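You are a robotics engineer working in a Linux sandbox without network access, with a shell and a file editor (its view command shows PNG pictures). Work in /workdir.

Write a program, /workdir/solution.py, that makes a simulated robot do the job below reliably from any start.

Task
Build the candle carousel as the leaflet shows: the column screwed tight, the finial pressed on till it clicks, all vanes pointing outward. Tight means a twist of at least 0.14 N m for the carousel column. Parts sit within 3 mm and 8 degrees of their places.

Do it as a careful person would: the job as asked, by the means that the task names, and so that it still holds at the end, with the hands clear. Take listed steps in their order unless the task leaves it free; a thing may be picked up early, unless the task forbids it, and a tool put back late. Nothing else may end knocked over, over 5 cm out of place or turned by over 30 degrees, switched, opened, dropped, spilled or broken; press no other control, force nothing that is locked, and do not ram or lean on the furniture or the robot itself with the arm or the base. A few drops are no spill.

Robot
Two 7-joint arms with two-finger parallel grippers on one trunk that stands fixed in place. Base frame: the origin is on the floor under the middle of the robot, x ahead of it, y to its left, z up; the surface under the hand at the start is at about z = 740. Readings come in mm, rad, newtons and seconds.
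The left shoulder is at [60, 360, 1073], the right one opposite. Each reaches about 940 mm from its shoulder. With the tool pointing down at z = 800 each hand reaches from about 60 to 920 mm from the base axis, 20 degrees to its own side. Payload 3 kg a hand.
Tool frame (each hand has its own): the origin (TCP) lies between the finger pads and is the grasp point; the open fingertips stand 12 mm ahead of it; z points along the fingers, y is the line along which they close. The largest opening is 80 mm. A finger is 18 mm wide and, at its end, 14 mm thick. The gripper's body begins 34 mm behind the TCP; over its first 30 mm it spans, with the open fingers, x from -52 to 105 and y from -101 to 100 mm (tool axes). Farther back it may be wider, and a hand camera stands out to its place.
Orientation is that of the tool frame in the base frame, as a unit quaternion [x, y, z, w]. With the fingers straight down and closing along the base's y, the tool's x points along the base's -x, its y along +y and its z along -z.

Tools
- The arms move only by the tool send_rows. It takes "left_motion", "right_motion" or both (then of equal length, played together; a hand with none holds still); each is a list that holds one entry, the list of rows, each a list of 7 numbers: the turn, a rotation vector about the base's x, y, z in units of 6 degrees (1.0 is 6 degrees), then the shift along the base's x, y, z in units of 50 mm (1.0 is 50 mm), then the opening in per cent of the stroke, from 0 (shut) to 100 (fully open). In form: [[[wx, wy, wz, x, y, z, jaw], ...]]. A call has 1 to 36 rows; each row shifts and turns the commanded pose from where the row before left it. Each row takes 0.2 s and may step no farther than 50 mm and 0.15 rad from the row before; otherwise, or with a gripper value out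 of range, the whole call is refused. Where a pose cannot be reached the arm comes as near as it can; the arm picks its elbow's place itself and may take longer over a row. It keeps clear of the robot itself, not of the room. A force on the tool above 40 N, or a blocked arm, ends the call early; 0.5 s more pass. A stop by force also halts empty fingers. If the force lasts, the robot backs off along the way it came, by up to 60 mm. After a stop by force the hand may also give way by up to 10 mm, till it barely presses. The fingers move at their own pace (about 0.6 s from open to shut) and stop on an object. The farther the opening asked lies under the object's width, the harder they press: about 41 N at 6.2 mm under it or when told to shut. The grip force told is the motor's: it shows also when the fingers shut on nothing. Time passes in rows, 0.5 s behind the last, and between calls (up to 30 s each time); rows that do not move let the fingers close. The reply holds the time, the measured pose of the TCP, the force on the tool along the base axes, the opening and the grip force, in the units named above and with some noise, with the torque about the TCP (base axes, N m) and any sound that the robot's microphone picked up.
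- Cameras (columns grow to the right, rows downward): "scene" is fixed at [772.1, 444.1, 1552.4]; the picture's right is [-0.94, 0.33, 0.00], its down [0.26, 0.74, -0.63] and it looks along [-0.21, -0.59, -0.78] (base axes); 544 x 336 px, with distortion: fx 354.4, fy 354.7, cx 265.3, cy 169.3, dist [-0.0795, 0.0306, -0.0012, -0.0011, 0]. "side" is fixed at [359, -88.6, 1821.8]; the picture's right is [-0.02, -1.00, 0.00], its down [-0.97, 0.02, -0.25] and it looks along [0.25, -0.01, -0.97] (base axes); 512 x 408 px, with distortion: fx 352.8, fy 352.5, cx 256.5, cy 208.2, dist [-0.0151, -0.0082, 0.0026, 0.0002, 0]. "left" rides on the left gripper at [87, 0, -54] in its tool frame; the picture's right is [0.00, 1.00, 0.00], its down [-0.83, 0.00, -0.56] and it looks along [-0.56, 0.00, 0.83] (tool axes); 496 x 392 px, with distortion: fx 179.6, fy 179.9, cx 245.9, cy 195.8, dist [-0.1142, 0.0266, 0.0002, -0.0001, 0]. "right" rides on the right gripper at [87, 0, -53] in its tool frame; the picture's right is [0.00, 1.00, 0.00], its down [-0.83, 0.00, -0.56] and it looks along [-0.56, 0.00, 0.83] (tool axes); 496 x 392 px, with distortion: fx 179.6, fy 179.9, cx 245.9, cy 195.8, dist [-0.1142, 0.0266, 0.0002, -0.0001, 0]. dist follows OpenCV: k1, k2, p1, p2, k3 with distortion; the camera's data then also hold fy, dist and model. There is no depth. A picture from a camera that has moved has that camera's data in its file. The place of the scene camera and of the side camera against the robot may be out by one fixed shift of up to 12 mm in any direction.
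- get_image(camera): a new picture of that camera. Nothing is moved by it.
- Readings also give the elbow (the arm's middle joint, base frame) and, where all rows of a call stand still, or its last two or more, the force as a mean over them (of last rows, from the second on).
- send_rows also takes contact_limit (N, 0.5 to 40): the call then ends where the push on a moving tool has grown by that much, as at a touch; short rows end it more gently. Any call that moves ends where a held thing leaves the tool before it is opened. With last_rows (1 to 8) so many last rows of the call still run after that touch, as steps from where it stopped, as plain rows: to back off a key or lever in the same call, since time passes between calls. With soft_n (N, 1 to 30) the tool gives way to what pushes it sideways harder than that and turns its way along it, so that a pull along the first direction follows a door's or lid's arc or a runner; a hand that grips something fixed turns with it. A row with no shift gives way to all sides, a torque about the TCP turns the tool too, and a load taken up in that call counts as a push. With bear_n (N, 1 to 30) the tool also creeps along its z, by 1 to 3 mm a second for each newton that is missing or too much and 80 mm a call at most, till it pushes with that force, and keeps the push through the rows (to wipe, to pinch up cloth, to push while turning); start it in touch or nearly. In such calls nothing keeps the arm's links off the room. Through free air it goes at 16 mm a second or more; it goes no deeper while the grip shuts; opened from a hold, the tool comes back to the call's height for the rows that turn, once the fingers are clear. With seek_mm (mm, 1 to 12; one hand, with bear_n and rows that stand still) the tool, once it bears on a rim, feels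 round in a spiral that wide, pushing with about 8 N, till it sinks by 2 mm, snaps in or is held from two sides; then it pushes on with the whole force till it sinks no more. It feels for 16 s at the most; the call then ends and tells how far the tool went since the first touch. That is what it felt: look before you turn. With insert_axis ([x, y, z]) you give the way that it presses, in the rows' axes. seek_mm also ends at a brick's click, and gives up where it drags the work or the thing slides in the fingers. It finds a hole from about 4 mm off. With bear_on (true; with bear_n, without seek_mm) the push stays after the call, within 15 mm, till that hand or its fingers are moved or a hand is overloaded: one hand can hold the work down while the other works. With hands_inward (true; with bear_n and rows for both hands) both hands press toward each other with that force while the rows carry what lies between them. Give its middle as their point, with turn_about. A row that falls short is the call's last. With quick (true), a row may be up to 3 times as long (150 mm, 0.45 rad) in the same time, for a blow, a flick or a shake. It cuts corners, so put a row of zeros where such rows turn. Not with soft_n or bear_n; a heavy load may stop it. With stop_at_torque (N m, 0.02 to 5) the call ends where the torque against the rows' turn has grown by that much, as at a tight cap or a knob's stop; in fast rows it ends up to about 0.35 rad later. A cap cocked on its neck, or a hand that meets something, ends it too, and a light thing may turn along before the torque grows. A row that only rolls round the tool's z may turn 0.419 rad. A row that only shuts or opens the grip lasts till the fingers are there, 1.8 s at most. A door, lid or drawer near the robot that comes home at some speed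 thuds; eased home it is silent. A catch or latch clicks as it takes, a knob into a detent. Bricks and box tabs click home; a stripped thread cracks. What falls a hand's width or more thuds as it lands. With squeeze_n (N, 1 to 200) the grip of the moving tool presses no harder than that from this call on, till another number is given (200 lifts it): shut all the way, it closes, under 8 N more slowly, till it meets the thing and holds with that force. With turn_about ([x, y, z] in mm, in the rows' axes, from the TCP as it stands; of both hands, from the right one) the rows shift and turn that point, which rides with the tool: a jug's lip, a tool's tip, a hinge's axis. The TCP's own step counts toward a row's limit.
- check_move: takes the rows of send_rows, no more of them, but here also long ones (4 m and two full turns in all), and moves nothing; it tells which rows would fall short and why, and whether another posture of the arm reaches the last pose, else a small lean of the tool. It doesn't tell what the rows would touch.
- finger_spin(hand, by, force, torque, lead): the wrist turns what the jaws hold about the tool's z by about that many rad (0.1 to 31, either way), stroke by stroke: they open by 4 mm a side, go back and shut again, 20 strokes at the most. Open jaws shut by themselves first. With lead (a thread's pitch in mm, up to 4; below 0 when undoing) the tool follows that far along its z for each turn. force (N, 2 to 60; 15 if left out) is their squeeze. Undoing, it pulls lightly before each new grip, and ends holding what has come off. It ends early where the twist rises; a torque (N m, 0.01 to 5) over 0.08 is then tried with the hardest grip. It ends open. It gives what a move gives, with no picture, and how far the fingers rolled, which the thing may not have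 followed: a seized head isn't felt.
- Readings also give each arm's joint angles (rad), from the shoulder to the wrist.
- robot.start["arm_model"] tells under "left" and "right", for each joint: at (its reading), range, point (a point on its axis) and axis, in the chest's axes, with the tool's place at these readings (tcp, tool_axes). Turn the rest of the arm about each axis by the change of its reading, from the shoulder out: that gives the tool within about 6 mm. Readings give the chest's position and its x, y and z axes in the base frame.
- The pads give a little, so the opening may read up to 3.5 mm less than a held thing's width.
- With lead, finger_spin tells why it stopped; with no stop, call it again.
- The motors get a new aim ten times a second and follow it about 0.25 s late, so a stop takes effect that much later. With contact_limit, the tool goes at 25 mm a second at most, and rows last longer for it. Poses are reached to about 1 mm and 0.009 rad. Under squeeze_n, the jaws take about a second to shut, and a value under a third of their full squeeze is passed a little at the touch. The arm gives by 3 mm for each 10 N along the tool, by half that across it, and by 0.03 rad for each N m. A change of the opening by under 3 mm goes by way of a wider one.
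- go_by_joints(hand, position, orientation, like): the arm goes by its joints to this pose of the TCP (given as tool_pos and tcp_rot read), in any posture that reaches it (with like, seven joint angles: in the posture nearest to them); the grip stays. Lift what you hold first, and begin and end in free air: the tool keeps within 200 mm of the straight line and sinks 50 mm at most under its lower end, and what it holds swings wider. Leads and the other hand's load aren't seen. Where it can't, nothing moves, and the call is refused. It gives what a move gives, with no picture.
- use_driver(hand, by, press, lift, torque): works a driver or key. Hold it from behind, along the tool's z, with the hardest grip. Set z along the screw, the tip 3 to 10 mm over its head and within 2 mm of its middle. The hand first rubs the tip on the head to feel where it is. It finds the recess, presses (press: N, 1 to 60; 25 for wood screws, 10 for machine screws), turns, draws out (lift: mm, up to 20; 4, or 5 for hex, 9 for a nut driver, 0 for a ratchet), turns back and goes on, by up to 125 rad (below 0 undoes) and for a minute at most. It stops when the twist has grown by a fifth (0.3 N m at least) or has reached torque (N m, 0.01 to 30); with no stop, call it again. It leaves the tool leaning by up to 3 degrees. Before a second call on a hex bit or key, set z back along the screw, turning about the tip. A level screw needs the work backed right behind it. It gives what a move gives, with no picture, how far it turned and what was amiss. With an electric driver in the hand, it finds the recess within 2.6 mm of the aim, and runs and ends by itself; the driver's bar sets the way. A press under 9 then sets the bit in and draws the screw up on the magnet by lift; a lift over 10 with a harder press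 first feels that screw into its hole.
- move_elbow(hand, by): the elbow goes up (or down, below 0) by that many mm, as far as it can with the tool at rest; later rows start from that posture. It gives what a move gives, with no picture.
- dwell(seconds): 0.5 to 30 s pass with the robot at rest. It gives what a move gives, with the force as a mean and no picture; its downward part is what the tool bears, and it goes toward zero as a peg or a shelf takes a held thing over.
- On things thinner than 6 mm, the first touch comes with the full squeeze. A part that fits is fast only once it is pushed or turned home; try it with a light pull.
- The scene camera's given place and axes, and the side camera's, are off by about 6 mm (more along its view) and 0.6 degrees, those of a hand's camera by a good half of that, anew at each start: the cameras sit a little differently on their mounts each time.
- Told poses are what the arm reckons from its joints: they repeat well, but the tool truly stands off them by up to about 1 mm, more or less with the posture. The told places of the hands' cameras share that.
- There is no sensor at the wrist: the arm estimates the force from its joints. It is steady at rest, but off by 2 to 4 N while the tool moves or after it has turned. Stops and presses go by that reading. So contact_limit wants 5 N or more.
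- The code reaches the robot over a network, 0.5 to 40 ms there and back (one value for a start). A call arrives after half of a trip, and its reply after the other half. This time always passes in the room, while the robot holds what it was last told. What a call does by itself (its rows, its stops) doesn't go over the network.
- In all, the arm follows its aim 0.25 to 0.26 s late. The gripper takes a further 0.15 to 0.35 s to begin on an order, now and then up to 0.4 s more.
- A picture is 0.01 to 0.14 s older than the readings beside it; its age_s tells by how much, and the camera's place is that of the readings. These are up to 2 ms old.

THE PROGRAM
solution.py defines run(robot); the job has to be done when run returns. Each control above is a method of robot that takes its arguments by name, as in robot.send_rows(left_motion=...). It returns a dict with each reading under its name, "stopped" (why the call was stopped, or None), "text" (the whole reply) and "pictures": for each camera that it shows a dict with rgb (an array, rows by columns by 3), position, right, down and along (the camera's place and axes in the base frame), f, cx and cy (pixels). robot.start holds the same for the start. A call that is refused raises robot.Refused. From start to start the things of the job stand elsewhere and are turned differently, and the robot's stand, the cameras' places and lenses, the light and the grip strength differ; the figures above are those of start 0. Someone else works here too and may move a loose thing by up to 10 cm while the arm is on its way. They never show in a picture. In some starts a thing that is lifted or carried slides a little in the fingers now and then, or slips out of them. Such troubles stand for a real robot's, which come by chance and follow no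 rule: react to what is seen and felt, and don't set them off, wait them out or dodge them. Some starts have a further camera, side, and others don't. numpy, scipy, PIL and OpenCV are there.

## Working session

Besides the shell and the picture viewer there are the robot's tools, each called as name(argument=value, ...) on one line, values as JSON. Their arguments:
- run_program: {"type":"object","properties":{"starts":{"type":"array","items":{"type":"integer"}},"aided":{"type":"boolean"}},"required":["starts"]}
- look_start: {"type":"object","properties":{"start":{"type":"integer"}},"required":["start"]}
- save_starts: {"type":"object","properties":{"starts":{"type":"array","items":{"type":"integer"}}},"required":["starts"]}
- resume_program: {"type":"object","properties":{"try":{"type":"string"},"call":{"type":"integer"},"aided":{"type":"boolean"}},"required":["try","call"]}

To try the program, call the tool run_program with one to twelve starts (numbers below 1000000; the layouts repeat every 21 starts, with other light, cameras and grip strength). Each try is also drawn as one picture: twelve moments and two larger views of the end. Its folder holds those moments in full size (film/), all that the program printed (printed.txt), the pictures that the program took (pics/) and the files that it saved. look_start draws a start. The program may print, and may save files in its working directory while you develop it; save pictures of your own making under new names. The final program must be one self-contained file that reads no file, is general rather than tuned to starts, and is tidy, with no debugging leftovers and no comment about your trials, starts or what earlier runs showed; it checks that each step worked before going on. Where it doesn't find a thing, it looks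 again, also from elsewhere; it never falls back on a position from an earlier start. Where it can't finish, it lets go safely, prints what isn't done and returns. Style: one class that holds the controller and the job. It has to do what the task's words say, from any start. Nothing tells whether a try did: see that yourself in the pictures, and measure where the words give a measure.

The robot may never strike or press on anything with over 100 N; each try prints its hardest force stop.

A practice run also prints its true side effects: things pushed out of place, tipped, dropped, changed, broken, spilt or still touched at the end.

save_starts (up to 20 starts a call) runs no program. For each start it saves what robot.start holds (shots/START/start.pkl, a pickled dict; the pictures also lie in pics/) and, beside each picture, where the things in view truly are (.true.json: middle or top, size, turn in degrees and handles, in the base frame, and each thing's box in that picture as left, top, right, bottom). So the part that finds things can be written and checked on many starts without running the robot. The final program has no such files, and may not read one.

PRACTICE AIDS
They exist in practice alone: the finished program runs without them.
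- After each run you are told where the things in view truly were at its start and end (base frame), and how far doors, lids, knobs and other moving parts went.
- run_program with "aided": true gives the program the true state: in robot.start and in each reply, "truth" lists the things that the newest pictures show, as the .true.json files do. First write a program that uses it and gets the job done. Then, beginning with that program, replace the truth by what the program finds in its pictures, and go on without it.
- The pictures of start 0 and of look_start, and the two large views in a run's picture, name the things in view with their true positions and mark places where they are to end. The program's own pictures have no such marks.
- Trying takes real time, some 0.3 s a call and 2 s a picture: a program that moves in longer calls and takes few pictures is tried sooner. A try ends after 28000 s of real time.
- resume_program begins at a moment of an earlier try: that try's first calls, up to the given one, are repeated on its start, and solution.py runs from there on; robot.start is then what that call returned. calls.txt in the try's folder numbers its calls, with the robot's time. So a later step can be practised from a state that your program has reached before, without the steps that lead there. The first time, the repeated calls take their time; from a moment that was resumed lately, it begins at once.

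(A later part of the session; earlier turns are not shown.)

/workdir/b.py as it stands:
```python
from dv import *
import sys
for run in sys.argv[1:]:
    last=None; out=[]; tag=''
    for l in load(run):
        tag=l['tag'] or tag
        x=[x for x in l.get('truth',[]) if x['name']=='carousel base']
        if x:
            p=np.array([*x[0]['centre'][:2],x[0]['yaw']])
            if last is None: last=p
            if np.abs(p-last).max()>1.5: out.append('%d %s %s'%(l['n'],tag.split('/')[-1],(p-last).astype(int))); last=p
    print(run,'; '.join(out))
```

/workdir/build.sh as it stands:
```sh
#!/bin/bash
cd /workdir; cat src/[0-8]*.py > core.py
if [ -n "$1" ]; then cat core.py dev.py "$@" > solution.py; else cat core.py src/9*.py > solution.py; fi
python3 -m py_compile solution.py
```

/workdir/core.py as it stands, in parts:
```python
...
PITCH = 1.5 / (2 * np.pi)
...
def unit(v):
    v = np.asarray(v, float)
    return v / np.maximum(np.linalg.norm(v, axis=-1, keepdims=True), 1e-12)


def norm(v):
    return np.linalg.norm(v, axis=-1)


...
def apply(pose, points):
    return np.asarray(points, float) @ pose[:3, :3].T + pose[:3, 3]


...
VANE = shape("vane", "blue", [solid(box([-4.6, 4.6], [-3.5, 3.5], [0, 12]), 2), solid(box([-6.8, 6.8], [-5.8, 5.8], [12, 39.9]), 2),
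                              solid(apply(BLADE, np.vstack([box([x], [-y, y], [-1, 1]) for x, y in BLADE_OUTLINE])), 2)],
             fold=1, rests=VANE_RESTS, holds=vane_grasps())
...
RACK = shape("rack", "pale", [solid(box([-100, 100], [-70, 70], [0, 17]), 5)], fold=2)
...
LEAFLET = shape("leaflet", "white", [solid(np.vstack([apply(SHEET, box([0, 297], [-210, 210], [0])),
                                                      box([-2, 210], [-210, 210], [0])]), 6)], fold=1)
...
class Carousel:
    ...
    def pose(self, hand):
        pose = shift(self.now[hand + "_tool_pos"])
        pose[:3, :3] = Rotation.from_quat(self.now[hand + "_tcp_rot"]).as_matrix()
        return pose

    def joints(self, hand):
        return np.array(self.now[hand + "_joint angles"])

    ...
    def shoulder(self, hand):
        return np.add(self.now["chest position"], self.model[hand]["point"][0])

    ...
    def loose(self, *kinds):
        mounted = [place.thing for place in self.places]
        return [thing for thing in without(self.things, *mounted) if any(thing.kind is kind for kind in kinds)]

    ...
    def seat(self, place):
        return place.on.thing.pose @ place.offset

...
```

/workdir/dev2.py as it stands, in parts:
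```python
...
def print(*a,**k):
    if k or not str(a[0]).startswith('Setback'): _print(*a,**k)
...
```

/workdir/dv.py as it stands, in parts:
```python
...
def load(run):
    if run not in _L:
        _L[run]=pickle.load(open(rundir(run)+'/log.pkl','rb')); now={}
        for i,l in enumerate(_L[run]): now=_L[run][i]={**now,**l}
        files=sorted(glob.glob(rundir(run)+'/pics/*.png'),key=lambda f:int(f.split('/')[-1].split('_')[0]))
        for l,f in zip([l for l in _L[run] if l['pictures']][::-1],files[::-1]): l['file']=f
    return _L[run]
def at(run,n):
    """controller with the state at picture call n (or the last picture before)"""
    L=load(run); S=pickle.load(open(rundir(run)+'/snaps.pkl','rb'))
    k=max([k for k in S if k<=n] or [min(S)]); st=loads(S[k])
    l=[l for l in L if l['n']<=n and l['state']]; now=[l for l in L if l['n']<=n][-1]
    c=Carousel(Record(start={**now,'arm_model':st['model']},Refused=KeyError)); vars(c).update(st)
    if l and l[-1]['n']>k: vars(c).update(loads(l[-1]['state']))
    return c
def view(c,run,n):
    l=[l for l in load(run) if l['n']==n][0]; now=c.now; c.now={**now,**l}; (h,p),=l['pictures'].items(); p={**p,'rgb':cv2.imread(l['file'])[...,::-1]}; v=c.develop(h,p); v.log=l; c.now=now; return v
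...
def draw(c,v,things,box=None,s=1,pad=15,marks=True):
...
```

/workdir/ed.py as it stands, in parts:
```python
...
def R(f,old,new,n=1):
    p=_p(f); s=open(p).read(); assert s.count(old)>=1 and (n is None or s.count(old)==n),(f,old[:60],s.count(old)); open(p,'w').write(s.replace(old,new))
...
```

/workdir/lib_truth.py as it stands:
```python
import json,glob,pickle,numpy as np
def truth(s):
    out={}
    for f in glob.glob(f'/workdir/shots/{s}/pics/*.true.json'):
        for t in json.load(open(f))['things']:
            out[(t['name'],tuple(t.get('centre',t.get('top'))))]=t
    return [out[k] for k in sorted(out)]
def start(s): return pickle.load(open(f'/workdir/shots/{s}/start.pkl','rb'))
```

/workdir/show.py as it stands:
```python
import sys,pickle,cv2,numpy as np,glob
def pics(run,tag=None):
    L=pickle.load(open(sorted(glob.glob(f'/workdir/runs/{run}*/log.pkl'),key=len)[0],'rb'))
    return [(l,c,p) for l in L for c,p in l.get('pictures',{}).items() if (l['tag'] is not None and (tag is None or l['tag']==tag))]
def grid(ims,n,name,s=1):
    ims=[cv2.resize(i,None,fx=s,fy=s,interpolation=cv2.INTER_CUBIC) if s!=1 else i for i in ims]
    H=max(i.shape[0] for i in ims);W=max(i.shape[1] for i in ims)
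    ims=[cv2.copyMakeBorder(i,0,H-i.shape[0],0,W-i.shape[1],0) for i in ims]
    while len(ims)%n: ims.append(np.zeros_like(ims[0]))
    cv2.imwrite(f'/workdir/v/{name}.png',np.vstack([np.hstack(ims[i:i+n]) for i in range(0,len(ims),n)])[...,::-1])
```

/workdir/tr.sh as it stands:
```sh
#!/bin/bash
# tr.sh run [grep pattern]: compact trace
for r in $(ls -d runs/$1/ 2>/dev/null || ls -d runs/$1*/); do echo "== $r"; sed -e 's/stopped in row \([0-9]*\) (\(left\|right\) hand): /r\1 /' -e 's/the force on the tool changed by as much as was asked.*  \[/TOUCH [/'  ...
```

```bash
cd /workdir && ./build.sh >/dev/null; python3 b.py $(ls -d runs/023* | xargs -n1 basename) | cut -c1-420; cat dv.py; cat dev2.py
```

```text
023_start17 248 insert [ 2  1 -2]; 249 insert [-1 -2  2]; 288 screw [-3  0 -1]; 357 screw [-1  2 -2]
023_start18 289 insert [ 3  0 -4]; 308 screw [-1 -2 -1]; 316 screw [ 0 -2 -1]; 369 screw [-1 -3 -2]; 388 screw [ 2 -1 -1]; 392 screw [ 0 -1 -3]; 396 screw [-1 -2 -2]; 400 screw [ 0 -1 -2]; 404 screw [-2  0 -2]
023_start19 264 screw [ 1 -1 -2]; 280 screw [ 0 -4 -3]; 288 screw [ 1 -3 -3]; 305 screw [-1 -3  1]; 366 screw [ 0  0 -3]; 380 screw [ 0 -2 -1]
023_start20 255 insert [ 1  2 -1]; 300 screw [-2 -1  0]; 314 screw [ 1 -2 -1]; 339 screw [-2  1  0]; 353 screw [ 1  0 -2]; 364 screw [ 1  0 -2]
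023_start25 286 screw [-1 -2 -2]; 294 screw [-1 -2 -2]; 304 screw [ 0 -2  0]; 348 screw [-2 -1  0]; 356 screw [ 1  0 -2]; 372 screw [ 1 -1 -2]
023_start29 234 insert [ 3  0 -3]; 249 screw [-2 -1  0]; 325 screw [ 0  1 -2]; 329 screw [ 2  1 -3]; 333 screw [ 2 -2 -4]
023_start3 245 insert [-2 -2 -4]
023_start33 250 screw [ 2  1 -1]
023_start34 270 screw [-2  0 -1]; 276 screw [-3  0 -1]; 284 screw [-3 -2 -3]; 292 screw [-5  2 -4]; 332 screw [-3  0 -2]; 361 screw [-2  0  0]
023_start35 286 screw [ 2 -2 -1]; 334 screw [-2 -2  1]; 372 screw [ 1 -1 -2]
023_start37 342 screw [ 0 -2  2]
023_start9 268 screw [ 1 -2  1]; 297 screw [-2  1  0]; 337 screw [-1  2  0]; 355 screw [-1 -1 -3]; 359 screw [-1  0 -8]
"""dev viewer: state-restoring access to logged pictures"""
import sys,importlib
exec(open('/workdir/core.py').read()+open('/workdir/dev2.py').read().split('class Dev')[0])
import glob
from show import grid
from lib_truth import truth,start
np.set_printoptions(precision=2, suppress=True, linewidth=170)
def rundir(run): return sorted(glob.glob(f'/workdir/runs/{run}*/log.pkl'),key=len)[0][:-8]
_L={}
def load(run):
    if run not in _L:
        _L[run]=pickle.load(open(rundir(run)+'/log.pkl','rb')); now={}
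        for i,l in enumerate(_L[run]): now=_L[run][i]={**now,**l}
        files=sorted(glob.glob(rundir(run)+'/pics/*.png'),key=lambda f:int(f.split('/')[-1].split('_')[0]))
        for l,f in zip([l for l in _L[run] if l['pictures']][::-1],files[::-1]): l['file']=f
    return _L[run]
def at(run,n):
    """controller with the state at picture call n (or the last picture before)"""
    L=load(run); S=pickle.load(open(rundir(run)+'/snaps.pkl','rb'))
    k=max([k for k in S if k<=n] or [min(S)]); st=loads(S[k])
    l=[l for l in L if l['n']<=n and l['state']]; now=[l for l in L if l['n']<=n][-1]
    c=Carousel(Record(start={**now,'arm_model':st['model']},Refused=KeyError)); vars(c).update(st)
    if l and l[-1]['n']>k: vars(c).update(loads(l[-1]['state']))
    return c
def view(c,run,n):
    l=[l for l in load(run) if l['n']==n][0]; now=c.now; c.now={**now,**l}; (h,p),=l['pictures'].items(); p={**p,'rgb':cv2.imread(l['file'])[...,::-1]}; v=c.develop(h,p); v.log=l; c.now=now; return v
def pictures(run,a=0,b=9999): return [(l['n'],l['tag']) for l in load(run) if l['pictures'] and a<=l['n']<=b]
def draw(c,v,things,box=None,s=1,pad=15,marks=True):
    E=[c.edges(t,v) for t in things]; uv=np.vstack([e.pixels for e in E]+[np.zeros((0,2))]); ol=np.concatenate([e.outline for e in E]+[np.zeros(0,bool)])
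    if box is None: box=[0,0,496,392]
    elif isinstance(box,int):
        m=np.clip(project(v,apply(things[0].pose,things[0].kind.middle)),box,[496-box,392-box]).astype(int); box=[*(m-box),*(m+box)]
    im=cv2.resize(np.uint8(v.rgb*255)[box[1]:box[3],box[0]:box[2]],None,fx=s,fy=s,interpolation=cv2.INTER_CUBIC)
    if marks:
      for p,o in zip((uv-box[:2]+.5)*s-.5,ol): cv2.circle(im,tuple(np.round(p*16).astype(int).tolist()),9 if s<2 else 13,(0,255,0) if o else (255,0,255),-1,cv2.LINE_AA,4)
    return im
def near(c,kind,p): return min([t for t in c.things if t.kind is kind],key=lambda t:norm(t.pose[:2,3]-p[:2]))
def err(t,T):
    p=apply(t.pose,CENTRE[t.kind.name]); C=[x for x in T if x['name']==NAMES.get(t.kind.name)]
    if not C: return p,None
    x=min(C,key=lambda x:norm(p-x['centre'])); return p-x['centre'],x

import pickle, time, traceback, io, base64, zlib
np.set_printoptions(precision=1, suppress=True, linewidth=200)
KINDS = {k.name: k for k in (BASE, HOLDER, TEALIGHT, COLUMN, HUB, FINIAL, VANE, RACK, LEAFLET)}
NAMES={'base':'carousel base','holder':'tealight holder','tealight':'tall tealight','hub':'vane hub','column':'carousel column','finial':'red finial','vane':'blue vane'}
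CENTRE={'base':(0,0,18),'holder':(0,0,6.5),'tealight':(0,0,9.5),'hub':(0,0,22),'column':(0,0,70.5),'finial':(0,0,18.5),'vane':(30.5,0,20)}
class _P(pickle.Pickler):
    def persistent_id(s, o): return o.name if isinstance(o, Record) and hasattr(o, 'solids') and hasattr(o, 'name') else None
class _U(pickle.Unpickler):
    def persistent_load(s, n): return KINDS[n]
def dumps(o): b = io.BytesIO(); _P(b).dump(o); return b.getvalue()
def loads(b): return _U(io.BytesIO(b)).load()
STATE = ('aim','jaw','camera','held','things','places','clutter','table','base','tight','model','busy','streak')
RESUME = None
class Dev(Carousel):
    def __init__(s, robot):
        s.log=[]; s.n=0; s.depth=0; s.out=open('trace.txt','w'); s.t0=time.time(); s.snaps={}; s.stack=[]
        if RESUME:
            s.n, blob = RESUME; st = loads(zlib.decompress(base64.b64decode(blob))); robot.start['arm_model'] = st['model']
        super().__init__(robot)
        if RESUME: vars(s).update(st)
    def say(s,*a): print('%4d %4.0f '%(s.n,s.now['clock'])+' '*s.depth+' '.join(map(str,a)),file=s.out,flush=True)
    def snap(s): return dumps({k:getattr(s,k) for k in STATE if hasattr(s,k)})
    def call(s, control, **a):
        try: r=super().call(control, **a); s.n+=1
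        except s.robot.Refused as e:
            s.say('REFUSED',str(e)[:80],*([s.joints(a['hand']),np.array(a['like'])] if 'like' in a else [])); raise
        pics={c:{**p,'rgb':None} for c,p in r['pictures'].items()} if control=='get_image' else {}
        s.log.append({**{k:v for k,v in r.items() if k!='text'},'n':s.n,'tag':'/'.join(s.stack) if pics else None,'control':control,'args':a,'pictures':pics,
                      'state':dumps({k:getattr(s,k) for k in STATE if k not in('clutter','table','model') and hasattr(s,k)}) if pics else None})
        if r['stopped'] or r.get('heard'):
            h=a.get('hand') or ('left' if 'left_motion' in a else 'right')
            s.say('!',control,(r['stopped'] or '')[:90],r.get('heard') or '',s.pose(h)[:3,3],'F',r[h+'_ft_force'])
        return r
    def terr(s,t):
        C=[x for x in s.now.get('truth',[]) if x['name']==NAMES.get(t.kind.name)]
        if not C: return ''
        p=apply(t.pose,CENTRE[t.kind.name]); x=min(C,key=lambda x:norm(p-x['centre']))
        return 'err %s tilt %.0f/%s'%(p-x['centre'],np.degrees(np.arccos(np.clip(t.pose[2,2],-1,1))),x.get('tilt'))
    def glimpse(s,t,views,slack):
        b=apply(t.pose,t.kind.middle); r=super().glimpse(t,views,slack)
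        s.say('locate' if r else 'MISSED',t.kind.name,len(views),'%.2f/%.2f'%(s.judge(t,views).score,s.judge(t,views[-1:]).score),'moved',apply(t.pose,t.kind.middle)-b,s.terr(t)); return r
    def roll(s,h,angle,*a,**k):
        z=s.pose(h)[2,3]; r=super().roll(h,angle,*a,**k)
        if angle>0: s.say('rolled %.1f z %.1f %+.1f'%(angle,s.pose(h)[2,3],s.pose(h)[2,3]-z),'F',s.now[h+'_ft_force'][2],'tz %.2f'%s.twist(h),[(x['centre'][2],x['yaw']) for x in s.now.get('truth',[]) if 'carousel' in x['name']])
        return r
    def look(s,h): s.last=super().look(h); return s.last
    def check_hold(s,h):
        t=s.held[h]
        try: super().check_hold(h)
        finally:
            view=s.last
            o=inverse(t.grasp.pose)@t.hold
            s.say('hold',h,'%.2f'%s.judge(t,[view]).score,'op',s.opening(h),'off',o[:3,3],np.degrees(difference(np.eye(4),o)[1]),s.terr(t))
    def calibrate(s,*a):
        if not RESUME: super().calibrate(*a)
    def list_places(s):
        if not RESUME: super().list_places()
    def make_room(s):
        if not RESUME: super().make_room()
    def save(s): pickle.dump(s.log,open('log.pkl','wb')); pickle.dump(s.snaps,open('snaps.pkl','wb'))
def _brief(x):
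    if isinstance(x,str): return x
    if isinstance(x,Record) and hasattr(x,'grasp') and hasattr(x,'tool'): return '%s%s'%(getattr(x.grasp,'family',None) and x.grasp.family[:4] or (x.grasp.pose[:3,3].round(),round(x.grasp.width),round(x.opening)),'%.1f'%x.total)
    if isinstance(x,Record) and hasattr(x,'kind'): return x.kind.name+(str(apply(x.pose,x.kind.middle).round().astype(int)) if hasattr(x,'pose') else '')
    return ''
def _trace(name):
    inner=getattr(Dev,name)
    def f(s,*a,**k):
        if name=='mount': s.snaps[s.n]=s.snap(); s.save()
        s.say(name,*map(_brief,a)); s.depth+=1; s.stack.append(name)
        try:
            if name=='mount' and STOP(s,a[0]): raise KeyboardInterrupt
            r=inner(s,*a,**k)
            if name=='survey': s.say(*['%s %.2f%s'%(_brief(t),t.score,'T'*getattr(t,'tumbled',0)) for t in s.things if t.score<.7 or t.kind is VANE])
            if name=='search': s.say('->',_brief(a[0]),r and len(r),'T'*a[0].tumbled,'%.2f'%a[0].score,s.terr(a[0]))
            return r
        except RuntimeError as e:
            if not hasattr(e,'told'): e.told=1; s.say('SETBACK',e)
            raise
        finally: s.depth-=1; s.stack.pop()
    setattr(Dev,name,f)
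for _n in 'survey make_room mount search find_carousel take put_down set_aside pass_on insert screw regrip index_hub confirm audit'.split(): _trace(_n)
_settle=Dev.settle
def _s(s,h,goal,*a):
    _settle(s,h,goal,*a); s.say('settled',difference(s.pose(h),goal)[0])
Dev.settle=_s
_line=Dev.line
def _l(s,h,goal,*a,**k):
    r=_line(s,h,goal,*a,**k)
    if 'contact_limit' in k and s.stack[-1:]==['insert'] and a and a[0]<20: s.say('pressed',r,'short',difference(goal,s.pose(h))[0],'z %.1f'%s.held[h].pose[2,3],'F',s.now[h+'_ft_force'])
    return r
Dev.line=_l
def STOP(s,place): return False
_print=print
def print(*a,**k):
    if k or not str(a[0]).startswith('Setback'): _print(*a,**k)
def run(robot):
    s=Dev(robot)
    try: s.build()
    except KeyboardInterrupt: print('stopped as planned')
    except Exception: print(traceback.format_exc()[-1200:])
    s.say('end, wall %.0f'%(time.time()-s.t0)); s.snaps[s.n]=s.snap(); s.save()
```

```bash
cd /workdir && ./tr.sh 023_start34 . 150 | awk '$1>=245 && $1<=375' | grep -v "rolled 0.3" | head -60; python3 - <<'E'
from dv import *
L=load('023_start34')
for l in L:
    if 262<=l['n']<=296:
        T={x['name']:x for x in l.get('truth',[])}
        h='right'
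        print(l['n'],l['control'],np.array(l[h+'_tool_pos']),'op',l[h+'_opening'],'F',np.array(l[h+'_ft_force']),T.get('carousel base',{}).get('centre'),T.get('carousel column',{}).get('centre'))
E
```

```text
 246 311 hold right 0.64 op 27.0 off [0.1 -0. 0.3] [-0. 0.2 -0. ] err [-0.9 0.1 -0.4] tilt 0/0
 246 311 locate base 3 0.82/0.91 moved [0.1 -0.1 -0.1] err [0.9 -1.2 -0.4] tilt 0/0
 249 316 settled [-0.1 0.3 -0. ]
 250 318 pressed True short [-0.8 0.6 3. ] z 769.1 F [0.0, 2.9, -0.4]
 251 318 hold right 0.65 op 27.0 off [0. -0. 0.3] [-0.1 0.3 -0. ] err [-0.3 0.3 -0.4] tilt 0/0
 251 318 screw right column
 254 322 rolled 1.1 z 880.4 -0.3 F 4.3 tz -0.01 [(758.0, -85.0), (839.0, -133.0)]
 258 327 locate base 1 0.73/0.73 moved [-1.4 -0. 0. ] err [-0.5 -1.2 -0.4] tilt 0/0
 265 332 settled [0.5 -0.6 -0.1]
 268 338 rolled 4.4 z 879.9 -0.9 F 1.0 tz 0.01 [(758.0, -85.0), (838.0, -26.0)]
 272 343 locate base 1 0.73/0.73 moved [-2.9 0.5 0.1] err [-1.5 -0.6 -0.3] tilt 0/0
 273 344 settled [0.1 -0.2 -0.2]
 276 353 rolled 4.5 z 878.3 -1.7 F 1.0 tz -0.19 [(758.0, -87.0), (838.0, 80.0)]
 280 358 locate base 1 0.74/0.74 moved [-2.2 0.2 -0. ] err [-0.6 -0.4 -0.3] tilt 1/0
 281 359 settled [-0.1 -0.3 0.1]
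 284 366 rolled 4.5 z 877.8 -1.1 F 4.1 tz -0.10 [(758.0, -90.0), (837.0, -175.0)]
 288 372 locate base 1 0.77/0.77 moved [-3.4 -1.2 0.1] err [-1.1 0.4 -0.2] tilt 1/0
 289 373 settled [0.2 -0.1 -0.2]
 292 379 rolled 4.4 z 876.5 -1.2 F 0.7 tz -0.24 [(758.0, -94.0), (836.0, -66.0)]
 296 384 locate base 1 0.78/0.78 moved [-4.2 1.3 0. ] err [-0.3 -0.3 -0.2] tilt 1/0
 298 386 settled [-0.2 0.3 -0.3]
 302 390 locate base 1 0.73/0.73 moved [-0.3 0. 0.1] err [-0.6 -0.2 -0.2] tilt 1/0
 304 391 locate base 1 0.77/0.77 moved [0.1 0.3 0.1] err [-0.5 0.1 -0.1] tilt 1/0
 306 392 locate base 1 0.85/0.85 moved [0.2 -0.3 0. ] err [-0.3 -0.2 -0.1] tilt 1/0
 308 394 locate base 1 0.88/0.88 moved [-0.3 0.3 0. ] err [-0.6 0.1 -0. ] tilt 1/0
 310 396 locate base 1 0.86/0.86 moved [0.3 0.3 0. ] err [-0.4 0.3 -0. ] tilt 1/0
 312 397 locate base 1 0.87/0.87 moved [0.4 0.2 0. ] err [-0. 0.6 0. ] tilt 1/0
 314 399 locate base 1 0.88/0.88 moved [0.1 -0.1 -0. ] err [0.1 0.5 0. ] tilt 1/0
 316 400 locate base 1 0.87/0.87 moved [0.2 -0. -0. ] err [0.3 0.5 -0. ] tilt 1/0
 318 402 locate base 1 0.80/0.80 moved [0.3 0.1 -0. ] err [0.6 0.6 -0. ] tilt 1/0
 320 403 locate base 1 0.83/0.83 moved [0.1 -0.1 -0. ] err [0.7 0.4 -0.1] tilt 1/0
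 322 405 locate base 1 0.89/0.89 moved [0. -0.6 -0.1] err [0.7 -0.2 -0.1] tilt 1/0
 324 406 locate base 1 0.90/0.90 moved [0.1 -0.4 -0.1] err [0.8 -0.6 -0.2] tilt 1/0
 326 408 locate base 1 0.90/0.90 moved [-0.2 0. -0. ] err [0.6 -0.5 -0.3] tilt 1/0
 328 409 locate base 1 0.87/0.87 moved [-0.2 -0.1 -0. ] err [0.4 -0.7 -0.3] tilt 1/0
 330 411 locate base 1 0.79/0.79 moved [-0.3 0.2 -0.1] err [0.1 -0.4 -0.4] tilt 0/0
 334 416 locate base 1 0.78/0.78 moved [-3.7 0.1 0. ] err [-0.6 -0.4 -0.3] tilt 1/0
 337 419 settled [-0.4 -0. 0.1]
 341 422 locate base 1 0.73/0.73 moved [-0.3 0.4 0.1] err [-0.9 0. -0.3] tilt 1/0
 343 424 locate base 1 0.76/0.76 moved [0.2 0.4 0.1] err [-0.6 0.4 -0.2] tilt 1/0
 345 425 locate base 1 0.84/0.84 moved [0.2 0.3 0.1] err [-0.4 0.6 -0.2] tilt 1/0
 347 427 locate base 1 0.86/0.86 moved [-0.1 0.2 0. ] err [-0.5 0.9 -0.1] tilt 1/0
 349 428 locate base 1 0.88/0.88 moved [0.3 0. 0. ] err [-0.3 0.9 -0.1] tilt 1/0
 351 430 locate base 1 0.84/0.84 moved [-0.2 0.1 0. ] err [-0.5 1. -0.1] tilt 1/0
 353 431 locate base 1 0.89/0.89 moved [0.3 -0.1 -0. ] err [-0.1 1. -0.1] tilt 1/0
 355 433 locate base 1 0.85/0.85 moved [0.3 0.1 -0. ] err [0.2 1. -0.1] tilt 1/0
 359 438 locate base 1 0.80/0.80 moved [-2.5 -1.2 0.1] err [-1.3 -0.2 -0. ] tilt 1/0
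 360 439 settled [0.2 0.1 0.3]
 364 442 locate base 1 0.74/0.74 moved [-0.2 0.2 0. ] err [-0.5 -0. 0. ] tilt 1/0
 365 443 confirm right column
 371 448 locate base 2 0.75/0.76 moved [-0.5 -0.3 -0.1] err [-1.1 -0.4 -0.1] tilt 1/0
 371 448 locate column 2 0.73/0.75 moved [2. -1.4 -3.1] err [-0.2 -0.9 -3.6] tilt 1/0
 371 448 mount hub
 372 453 take left hub[422 -346 762] ('top', 0.0, 1, 0)0.8
262 send_rows [ 573.5 -145.8  880.9] op 40.0 F [ 4.4 -1.7  1.9] [575.0, -144.0, 758.0] [575.0, -144.0, 839.0]
263 send_rows [ 573.5 -145.7  880.8] op 40.0 F [ 4.5 -2.1  1.7] [575.0, -144.0, 758.0] [575.0, -144.0, 839.0]
264 send_rows [ 574.5 -145.4  881.2] op 40.0 F [ 5.  -2.8  1.9] [575.0, -144.0, 758.0] [575.0, -144.0, 839.0]
265 send_rows [ 573.3 -144.6  881. ] op 40.0 F [ 4.2 -3.3  1.8] [575.0, -144.0, 758.0] [575.0, -144.0, 839.0]
266 send_rows [ 573.3 -145.5  880.8] op 27.0 F [ 5.6 -4.6  1.8] [575.0, -145.0, 758.0] [575.0, -144.0, 839.0]
267 send_rows [ 573.4 -145.5  880.8] op 27.0 F [ 2.6 -3.9  9.1] [575.0, -145.0, 758.0] [575.0, -145.0, 839.0]
268 send_rows [ 575.5 -146.4  879.9] op 27.0 F [-3.7 -2.   1. ] [574.0, -145.0, 758.0] [574.0, -144.0, 838.0]
269 send_rows [ 575.1 -145.9  880.2] op 27.0 F [-3.  -0.4 -4.2] [574.0, -144.0, 758.0] [574.0, -144.0, 839.0]
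270 send_rows [ 573.6 -144.9  880. ] op 40.0 F [-7.   1.5 -5.5] [573.0, -144.0, 758.0] [573.0, -144.0, 839.0]
271 send_rows [ 573.1 -144.6  880.2] op 40.0 F [-0.8 -0.3  0.1] [573.0, -144.0, 758.0] [573.0, -144.0, 839.0]
272 get_image [ 573.1 -144.6  880.2] op 40.0 F [-0.8 -0.3  0.1] [573.0, -144.0, 758.0] [573.0, -144.0, 839.0]
273 send_rows [ 570.6 -144.4  880.2] op 40.0 F [-0.8  0.  -0.9] [573.0, -144.0, 758.0] [573.0, -144.0, 839.0]
274 send_rows [ 570.8 -144.9  880. ] op 26.6 F [ 0.1 -2.3 -0.4] [573.0, -144.0, 758.0] [573.0, -144.0, 839.0]
275 send_rows [ 570.9 -144.9  880. ] op 26.6 F [-1.9 -4.6  6.5] [573.0, -144.0, 758.0] [573.0, -144.0, 838.0]
276 send_rows [ 571.3 -145.7  878.3] op 26.6 F [-2.8  0.2  1. ] [570.0, -144.0, 758.0] [570.0, -144.0, 838.0]
277 send_rows [ 571.4 -145.7  878.4] op 26.6 F [-4.2  0.  -3.6] [570.0, -144.0, 758.0] [570.0, -144.0, 838.0]
278 send_rows [ 571.1 -144.6  878.4] op 40.3 F [-5.3  3.8 -4. ] [570.0, -144.0, 758.0] [570.0, -144.0, 838.0]
279 send_rows [ 570.4 -143.9  878.1] op 40.3 F [ 0.2 -0.2 -0.4] [570.0, -144.0, 758.0] [570.0, -144.0, 838.0]
280 get_image [ 570.4 -143.9  878.1] op 40.3 F [ 0.2 -0.2 -0.4] [570.0, -144.0, 758.0] [570.0, -144.0, 838.0]
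281 send_rows [ 568.3 -144.   878.8] op 40.3 F [ 0.4 -0.5 -0.3] [570.0, -144.0, 758.0] [570.0, -144.0, 838.0]
282 send_rows [ 568.5 -144.9  878.9] op 27.0 F [ 1.1 -2.5  0.5] [570.0, -144.0, 758.0] [570.0, -144.0, 838.0]
283 send_rows [ 568.6 -144.9  878.9] op 27.0 F [-1.5 -3.7  7.3] [570.0, -144.0, 758.0] [570.0, -144.0, 838.0]
284 send_rows [ 568.  -146.6  877.8] op 27.0 F [-6.3 -4.2  4.1] [567.0, -146.0, 758.0] [567.0, -145.0, 837.0]
285 send_rows [ 568.  -146.4  877.9] op 27.0 F [-5.6 -2.1 -0.6] [567.0, -146.0, 758.0] [567.0, -145.0, 837.0]
286 send_rows [ 567.8 -147.   877.5] op 40.0 F [-5.2  3.6 -3.3] [567.0, -146.0, 758.0] [567.0, -146.0, 837.0]
287 send_rows [ 568.  -143.7  878. ] op 40.0 F [-0.4 -0.4  1.1] [567.0, -146.0, 758.0] [567.0, -146.0, 837.0]
288 get_image [ 568.  -143.7  878. ] op 40.0 F [-0.4 -0.4  1.1] [567.0, -146.0, 758.0] [567.0, -146.0, 837.0]
289 send_rows [ 564.4 -145.2  878.2] op 40.0 F [ 0.2 -1.2  0.2] [567.0, -146.0, 758.0] [567.0, -146.0, 837.0]
290 send_rows [ 565.1 -146.2  878.1] op 26.6 F [ 1.2 -3.3 -0.5] [567.0, -146.0, 758.0] [567.0, -145.0, 837.0]
291 send_rows [ 565.4 -146.6  877.7] op 26.6 F [-1.  -5.6  6.5] [567.0, -146.0, 758.0] [567.0, -146.0, 837.0]
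292 send_rows [ 563.8 -145.7  876.5] op 26.6 F [-10.1   0.4   0.7] [562.0, -144.0, 758.0] [562.0, -144.0, 836.0]
293 send_rows [ 563.9 -145.7  876.5] op 26.6 F [-9.2  1.5 -2.8] [562.0, -144.0, 758.0] [562.0, -144.0, 836.0]
294 send_rows [ 564.6 -145.3  876.4] op 40.3 F [-5.7  2.1 -3.6] [562.0, -144.0, 758.0] [562.0, -144.0, 836.0]
295 send_rows [ 564.3 -144.6  875.9] op 40.3 F [-1.3 -0.5  0.2] [562.0, -144.0, 758.0] [562.0, -144.0, 836.0]
296 get_image [ 564.3 -144.6  875.9] op 40.3 F [-1.3 -0.5  0.2] [562.0, -144.0, 758.0] [562.0, -144.0, 836.0]
```

```bash
cd /workdir && for a in "29 226 240" "3 238 250" "18 283 293" "17 242 254"; do set -- $a; ./tr.sh 023_start$1/ . 150 2>/dev/null | awk -v a=$2 -v b=$3 '$1>=a && $1<=b' ; python3 - <<E
from dv import *
L=load('023_start$1')
for l in L:
    if $2+5<=l['n']<=$3-2:
        T={x['name']:x for x in l.get('truth',[])}
        h='right' if 'right_motion' in l['args'] or l['args'].get('camera')=='right' else 'left'
        print(l['n'],l['control'],np.array(l[h+'_tool_pos']),'op',l[h+'_opening'],'F',np.array(l[h+'_ft_force']),T.get('carousel base',{}).get('centre'),T.get('carousel base',{}).get('yaw'),T.get('carousel column',{}).get('centre'))
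E
done
```

```text
 229 332 settled [-0.4 0.1 0.2]
 230 334 pressed True short [-0.8 0.4 3.2] z 768.8 F [-2.5, -0.3, -0.5]
 231 334 hold right 0.75 op 26.9 off [0.2 -0.1 -0. ] [-0.1 0.3 -0. ] err [-0.8 0.3 -0.7] tilt 0/0
 231 334 screw right column
 234 338 rolled 1.5 z 880.0 -0.8 F 2.6 tz 0.55 [(758.0, 173.0), (839.0, 108.0)]
 238 343 locate base 1 0.80/0.80 moved [0.7 -1.3 -0. ] err [-0.5 -0.3 -0.9] tilt 0/0
 240 345 settled [-0.3 -0.1 0.7]
231 get_image [774.1 -51.9 880.8] op 26.9 F [-2.5 -0.3 -0.5] [774.0, -52.0, 759.0] 176.0 [775.0, -52.0, 840.0]
232 send_rows [774.1 -51.8 880.8] op 26.9 F [-3.2 -0.8  0.1] [774.0, -52.0, 758.0] 176.0 [775.0, -52.0, 840.0]
233 send_rows [774.2 -51.7 880.8] op 26.9 F [-7.  -2.   5.6] [774.0, -52.0, 758.0] 176.0 [775.0, -51.0, 840.0]
234 send_rows [776.  -51.5 880. ] op 26.9 F [3.4 0.5 2.6] [777.0, -52.0, 758.0] 173.0 [777.0, -52.0, 839.0]
235 send_rows [775.6 -51.9 880. ] op 26.9 F [1.9 1.7 0.2] [776.0, -52.0, 758.0] 173.0 [776.0, -53.0, 839.0]
236 send_rows [775.1 -52.1 880.6] op 39.8 F [ 0.5 -3.2  1.1] [776.0, -53.0, 758.0] 173.0 [776.0, -53.0, 839.0]
237 send_rows [775.5 -52.3 880.7] op 39.8 F [1.5 2.3 0.6] [776.0, -53.0, 758.0] 173.0 [776.0, -53.0, 839.0]
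238 get_image [775.5 -52.3 880.7] op 39.8 F [1.5 2.3 0.6] [776.0, -53.0, 758.0] 173.0 [776.0, -53.0, 839.0]
 240 338 settled [-0. -0.5 0.8]
 241 340 pressed True short [-0.6 0.8 2.9] z 769.2 F [-1.2, 2.6, -0.2]
 242 340 hold left 0.74 op 26.2 off [0.6 0.1 -0.2] [0.1 0.4 0. ] err [-0.6 0.7 -0.2] tilt 0/0
 242 340 screw left column
 245 346 rolled 3.3 z 880.4 -1.0 F 6.4 tz 0.00 [(758.0, -94.0), (839.0, 31.0)]
 249 352 locate base 1 0.94/0.94 moved [-2.3 -1.1 0. ] err [0.8 0.3 -0.1] tilt 0/0
243 send_rows [ 586.4 -150.5  881.7] op 26.4 F [-2.7  3.2  0.7] [587.0, -150.0, 759.0] -90.0 [588.0, -151.0, 840.0]
244 send_rows [ 586.2 -150.1  881.4] op 26.4 F [-4.4  5.3  5.1] [587.0, -150.0, 758.0] -90.0 [587.0, -151.0, 840.0]
245 send_rows [ 586.  -153.2  880.4] op 26.4 F [-3.2 -2.1  6.4] [585.0, -152.0, 758.0] -94.0 [585.0, -152.0, 839.0]
246 send_rows [ 586.  -152.8  880.5] op 26.4 F [-3.8 -2.5  3.3] [584.0, -152.0, 758.0] -94.0 [585.0, -152.0, 839.0]
247 send_rows [ 586.5 -150.9  880.6] op 40.4 F [-3.7  1.   3.4] [584.0, -152.0, 758.0] -94.0 [584.0, -152.0, 839.0]
248 send_rows [ 586.6 -149.9  880.1] op 40.4 F [ 1.8 -0.6 -1.8] [584.0, -152.0, 758.0] -94.0 [584.0, -152.0, 839.0]
 284 443 settled [0. 0.1 -0.4]
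 285 445 pressed True short [-0.1 -1. 3.2] z 768.9 F [-0.4, -1.5, -1.6]
 286 445 hold right 0.68 op 26.3 off [0.6 0.1 0.2] [0.2 0.3 0. ] err [-0.4 0.4 -0.6] tilt 0/0
 286 445 screw right column
 289 450 rolled 3.0 z 880.1 -0.6 F 6.5 tz 0.20 [(758.0, -94.0), (839.0, -35.0)]
 293 455 locate base 1 0.81/0.81 moved [1.1 -1.4 0.1] err [-1.3 1. -0.7] tilt 0/0
288 send_rows [ 662.6 -253.2  880.7] op 26.3 F [-2.9 -3.7  4.5] [663.0, -253.0, 758.0] -90.0 [663.0, -252.0, 840.0]
289 send_rows [ 664.3 -251.2  880.1] op 26.3 F [1.3 5.  6.5] [666.0, -253.0, 758.0] -94.0 [665.0, -254.0, 839.0]
290 send_rows [ 663.1 -251.7  880.3] op 26.3 F [0.9 5.  1.5] [665.0, -254.0, 758.0] -94.0 [664.0, -254.0, 839.0]
291 send_rows [ 662.5 -252.6  880.3] op 40.1 F [-1.6  3.6  2. ] [665.0, -254.0, 758.0] -94.0 [665.0, -254.0, 839.0]
 243 338 settled [-0.2 -0.3 -0.4]
 244 340 pressed True short [-0.8 0.3 2.6] z 769.0 F [-4.1, 1.9, -0.2]
 245 340 hold right 0.71 op 26.7 off [0.7 -0.1 -0.4] [-0. 0.3 -0. ] err [-1.1 -0.4 -0.5] tilt 0/0
 245 340 screw right column
 248 345 rolled 1.3 z 881.0 -0.3 F 6.0 tz 0.02 [(758.0, -92.0), (839.0, -161.0)]
 252 350 locate base 1 0.72/0.72 moved [-0.3 -1.3 -0.1] err [-0.9 0.3 -0.2] tilt 0/0
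 254 352 settled [-0.2 0.2 0.1]
247 send_rows [ 582.2 -195.5  881.3] op 27.0 F [-7.5  0.1  5.3] [583.0, -195.0, 758.0] -90.0 [583.0, -195.0, 840.0]
248 send_rows [ 584.6 -193.3  881. ] op 27.0 F [3.8 3.9 6. ] [585.0, -194.0, 758.0] -92.0 [585.0, -195.0, 839.0]
249 send_rows [ 583.3 -195.2  880.5] op 27.0 F [1.6 1.  0.1] [584.0, -196.0, 758.0] -90.0 [584.0, -197.0, 839.0]
250 send_rows [ 583.  -196.   880.8] op 40.0 F [ 3.2 -0.6  1.2] [584.0, -197.0, 758.0] -90.0 [584.0, -197.0, 839.0]
251 send_rows [ 583.8 -196.3  880.6] op 40.0 F [-0.6 -0.2  1.1] [584.0, -197.0, 758.0] -90.0 [584.0, -197.0, 839.0]
252 get_image [ 583.8 -196.3  880.6] op 40.0 F [-0.6 -0.2  1.1] [584.0, -197.0, 758.0] -90.0 [584.0, -197.0, 839.0]
```

```bash
cd /workdir && ls runs/023_start34 runs/023_start34/film; cat runs/023_start34/printed.txt | head; ls runs/023_start34/*.json 2>/dev/null
```

```text
runs/023_start34:
calls.txt
film
film.png
log.pkl
pics
printed.txt
snaps.pkl
solution.py
trace.txt

runs/023_start34/film:
00_0s.png
01_53s.png
02_91s.png
03_145s.png
04_204s.png
05_282s.png
06_392s.png
07_541s.png
08_705s.png
09_884s.png
10_1032s.png
11_1192s.png
The carousel is built.
```

View /workdir/runs/023_start34/film.png

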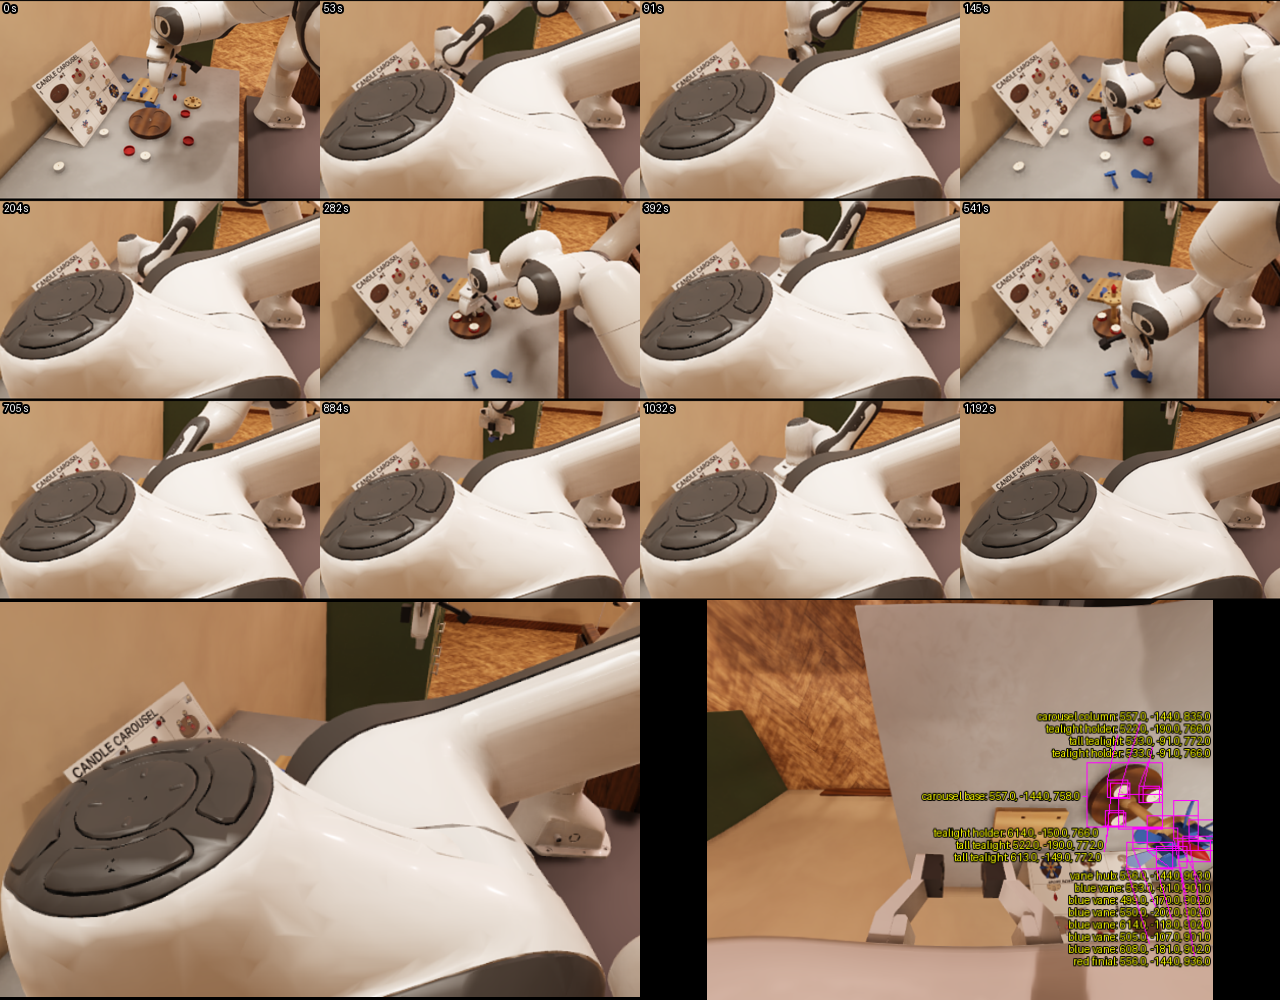

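```bash
cd /workdir && cat ed.py && python3 - <<'E'
from ed import *
R('60','''        stalls = 0
        for _ in range(12):''','''        stalls, axis = 0, self.aim[hand][:3, 3]
        for _ in range(12):''')
R('60','''            middle = apply(self.seat(place), (112 + max(0, free + 5) * PITCH) * Z)
''','''            middle = apply(self.seat(place), (112 + max(0, free + 5) * PITCH) * Z)
            strayed = (middle - axis) * [1, 1, 0]
            middle -= unit(strayed) * min(norm(strayed), 2.5)
''')
E
./tr.sh 023_start25 . 170 | awk '$1>=790' | head -70
```

```text
"""tiny edit helper: R(file, old, new); F(file, name, newtext) replaces a whole def"""
import re,glob
def _p(f): return glob.glob(f'/workdir/src/{f}*')[0] if f[0].isdigit() else '/workdir/'+f
def R(f,old,new,n=1):
    p=_p(f); s=open(p).read(); assert s.count(old)>=1 and (n is None or s.count(old)==n),(f,old[:60],s.count(old)); open(p,'w').write(s.replace(old,new))
def F(f,name,new):
    p=_p(f); s=open(p).read(); m=re.search(r'^( *)def %s\('%name,s,re.M); ind=m.group(1)
    e=re.compile(r'\n+(?=^ {0,%d}[^ \n])'%len(ind),re.M).search(s,m.end()); end=e.start() if e else len(s.rstrip())
    open(p,'w').write(s[:m.start()]+new.strip('\n')+s[end:] if new else s[:m.start()]+s[end:].lstrip('\n'))
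== runs/023_start25/
 792 1046 vane[732 -250 902] 1.00 vane[692 -149 902] 1.00 vane[673 -273 901] 1.00 vane[741 -188 903] 1.00 vane[624 -234 901] 1.00 vane[918 -422 751] 0.51
 792 1046 search vane[918 -422 751]
 796 1056 -> vane[934 -482 751] 2 0.79 err [1.6 -0.8 -0.2] tilt 90/90
 796 1056 set_aside vane[934 -482 751]
 796 1056 take right vane[934 -482 751] (array([-1., -11., 0.]), 14, 24)8.8
 801 1071 locate vane 1 0.88/0.88 moved [-0.5 -0.3 0.1] err [1.1 -1.1 -0.1] tilt 89/90
 805 1076 locate vane 2 0.81/0.80 moved [-0.2 0. 0.2] err [0.8 -1.1 0.1] tilt 89/90
 807 1080 put_down right
 814 1096 SETBACK a vane had to be laid elsewhere first
 814 1096 mount vane
 814 1096 search vane[510 29 748]
 824 1116 -> vane[510 29 748] None 0.00 err [-183.2 176.2 -154.6] tilt 90/3
 824 1116 survey
 841 1144 vane[732 -250 902] 1.00 vane[692 -149 902] 1.00 vane[673 -273 901] 1.00 vane[741 -188 903] 1.00 vane[624 -234 901] 1.00 vane[950 -483 751] 0.71
 841 1144 set_aside vane[950 -483 751]
 841 1144 SETBACK no hand gets at a vane
 841 1144 survey
 857 1182 vane[732 -250 902] 1.00 vane[692 -149 902] 1.00 vane[673 -273 901] 1.00 vane[741 -188 903] 1.00 vane[624 -234 901] 1.00 vane[949 -483 751] 0.80
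 857 1182 mount vane
 857 1182 set_aside vane[949 -483 751]
 857 1182 SETBACK no hand gets at a vane
 857 1182 mount vane
 857 1182 search vane[949 -483 751]
 861 1204 -> vane[948 -483 751] 2 0.73 err [1.4 -1.2 -0.3] tilt 90/90
 861 1204 set_aside vane[948 -483 751]
 861 1204 SETBACK no hand gets at a vane
 861 1204 mount vane
 861 1204 search vane[948 -483 751]
 865 1224 -> vane[949 -483 751] 2 0.71 err [1.9 -1.2 -0.3] tilt 90/90
 865 1224 set_aside vane[949 -483 751]
 865 1224 SETBACK no hand gets at a vane
 865 1224 mount vane
 865 1224 search vane[949 -483 751]
 869 1244 -> vane[948 -483 751] 2 0.85 err [1.5 -1.2 -0.2] tilt 89/90
 869 1244 set_aside vane[948 -483 751]
 869 1244 SETBACK no hand gets at a vane
 869 1244 survey
 885 1278 vane[732 -250 902] 1.00 vane[692 -149 902] 1.00 vane[673 -273 901] 1.00 vane[741 -188 903] 1.00 vane[624 -234 901] 1.00 vane[959 -423 751] 0.58
 885 1278 mount vane
 885 1278 search vane[959 -423 751]
 889 1289 -> vane[949 -483 751] 2 0.84 err [2.1 -1.1 -0.3] tilt 90/90
 889 1289 set_aside vane[949 -483 751]
 889 1289 SETBACK no hand gets at a vane
 889 1289 mount vane
 889 1289 search vane[949 -483 751]
 893 1306 -> vane[949 -483 751] 2 0.75 err [2.4 -1.1 -0.3] tilt 90/90
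 893 1306 set_aside vane[949 -483 751]
 893 1306 SETBACK no hand gets at a vane
 893 1306 mount vane
 893 1306 search vane[949 -483 751]
 897 1324 -> vane[949 -483 751] 2 0.75 err [2. -0.9 -0.3] tilt 90/90
 897 1324 set_aside vane[949 -483 751]
 897 1324 SETBACK no hand gets at a vane
 897 1324 mount vane
 897 1324 search vane[949 -483 751]
 901 1343 -> vane[949 -483 751] 2 0.90 err [1.8 -1.3 -0.2] tilt 90/90
 901 1343 set_aside vane[949 -483 751]
 901 1343 SETBACK no hand gets at a vane
 901 1343 survey
 915 1374 vane[732 -250 902] 1.00 vane[692 -149 902] 1.00 vane[673 -273 901] 1.00 vane[741 -188 903] 1.00 vane[624 -234 901] 1.00 vane[949 -483 751] 0.86
 915 1374 mount vane
 915 1374 set_aside vane[949 -483 751]
 915 1374 SETBACK no hand gets at a vane
 915 1374 mount vane
 915 1374 search vane[949 -483 751]
 919 1392 -> vane[949 -483 751] 2 0.79 err [1.9 -1.3 -0.3] tilt 90/90
 919 1392 set_aside vane[949 -483 751]
 919 1392 SETBACK no hand gets at a vane
 920 1406 end, wall 2471
```

```bash
cd /workdir && python3 - <<'E'
from dv import *
run='023_start25'
L=load(run)
for l in L:
    if 797<=l['n']<=815:
        T=[x for x in l.get('truth',[]) if x['name']=='blue vane' and x['centre'][2]<880]
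        h='right'
        print(l['n'],l['control'],np.array(l[h+'_tool_pos']),'op',l[h+'_opening'],l[h+'_finger_force'],'F',np.array(l[h+'_ft_force']),[(x['centre'],x['yaw'],x['tilt']) for x in T],l.get('heard'),l['stopped'], l['args'].get('squeeze_n'))
c=at(run,805)
ims=[]
for n in (801,805):
    v=view(c,run,n); ims.append(draw(c,v,c.loose(VANE),s=1.5))
grid(ims,2,'a')
print(c.pose('right'), c.joints('right'), c.shoulder('right'))
print(norm(apply(c.pose('right'),-207*Z)-c.shoulder('right')))
print(c.loose(VANE)[0].pose, c.loose(LEAFLET)[0].pose, c.loose(RACK)[0].pose)
E
```

```text
797 send_rows [ 867.  -392.2  859.8] op 24.1 0.1 F [-2.6 -3.2 -1.5] [([932.0, -481.0, 751.0], -76.0, 90)] snap None 200
798 go_by_joints [ 872.5 -434.   857.4] op 24.1 0.1 F [-2.4 -3.9 -6.6] [([932.0, -481.0, 751.0], -76.0, 90)] snap None None
799 go_by_joints [ 875.  -459.1  892.8] op 24.1 0.1 F [-3.8 -3.7 -9.2] [([932.0, -481.0, 751.0], -76.0, 90)] snap None None
800 go_by_joints [ 875.6 -459.6  803.8] op 24.1 0.0 F [-4.6 -3.8 -6.5] [([932.0, -481.0, 751.0], -76.0, 90)] snap None None
801 get_image [ 875.6 -459.6  803.8] op 24.1 0.0 F [-4.6 -3.8 -6.5] [([932.0, -481.0, 751.0], -76.0, 90)] snap None None
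802 send_rows [ 879.5 -458.8  795.3] op 24.1 0.0 F [-3.8 -4.5 -7.5] [([932.0, -481.0, 751.0], -76.0, 90)] snap None None
803 send_rows [ 903.3 -456.1  761.8] op 24.1 0.1 F [-1.1  0.7  1.3] [([932.0, -481.0, 751.0], -76.0, 90)] snap None None
804 send_rows [ 905.9 -456.   757.9] op 24.1 0.0 F [ 0.3 -0.5 -0.1] [([932.0, -481.0, 751.0], -76.0, 90)] snap None None
805 get_image [ 905.9 -456.   757.9] op 24.1 0.0 F [ 0.3 -0.5 -0.1] [([932.0, -481.0, 751.0], -76.0, 90)] snap None None
806 send_rows [ 905.5 -455.9  758.4] op 0.0 13.6 F [ 0.4 -0.1 -1.3] [([947.0, -482.0, 751.0], -100.0, 90)] snap None 15
807 send_rows [ 905.4 -455.7  782.7] op 0.0 13.2 F [ 1.5  0.7 -1.9] [([947.0, -482.0, 751.0], -100.0, 90)] snap None None
808 go_by_joints [ 906.2 -455.7 1083.7] op 0.0 13.3 F [ 0.8  1.  -0.4] [([947.0, -482.0, 751.0], -100.0, 90)] snap None None
809 go_by_joints [509.5  67.8 935.2] op 0.0 13.1 F [1.8 1.  0.2] [([947.0, -482.0, 751.0], -100.0, 90)] snap None None
810 go_by_joints [509.1  67.8 785.2] op 0.0 13.0 F [1.4 0.2 0.7] [([947.0, -482.0, 751.0], -100.0, 90)] snap None None
811 send_rows [509.3  67.  756.2] op 0.0 13.2 F [-1.4 -0.6  2.4] [([947.0, -482.0, 751.0], -100.0, 90)] snap None None
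812 send_rows [509.3  67.  756.2] op 0.0 12.3 F [-0.8 -0.1  0.6] [([947.0, -482.0, 751.0], -100.0, 90)] snap None None
813 send_rows [509.3  67.  756.2] op 12.0 0.1 F [-1.   0.   0.1] [([947.0, -482.0, 751.0], -100.0, 90)] snap None 200
814 send_rows [484.8  85.3 801.6] op 12.0 0.1 F [-1.1  0.8 -1.2] [([947.0, -482.0, 751.0], -100.0, 90)] snap None None
815 go_by_joints [509.7 -29.9 857.1] op 12.0 0.0 F [-0.2  1.  -0.6] [([947.0, -482.0, 751.0], -100.0, 90)] snap None None
[[   0.81    0.13    0.58  905.9 ]
 [   0.1    -0.99    0.08 -456.  ]
 [   0.58   -0.     -0.81  757.9 ]
 [   0.      0.      0.      1.  ]] [-0.39  1.35  0.41  1.02 -0.42  0.25 -3.3 ] [  60.3 -360.1 1073.2]
749.2258038567554
[[   0.24    0.04    0.97  906.29]
 [  -0.96   -0.12    0.24 -457.67]
 [   0.12   -0.99    0.01  746.97]
 [   0.      0.      0.      1.  ]] [[   1.      0.02    0.    887.06]
 [  -0.02    1.      0.   -200.51]
 [   0.      0.      1.    740.  ]
 [   0.      0.      0.      1.  ]] [[   0.03    1.     -0.    763.15]
 [  -1.      0.03    0.   -446.01]
 [   0.      0.      1.    740.12]
 [   0.      0.      0.      1.  ]]
```

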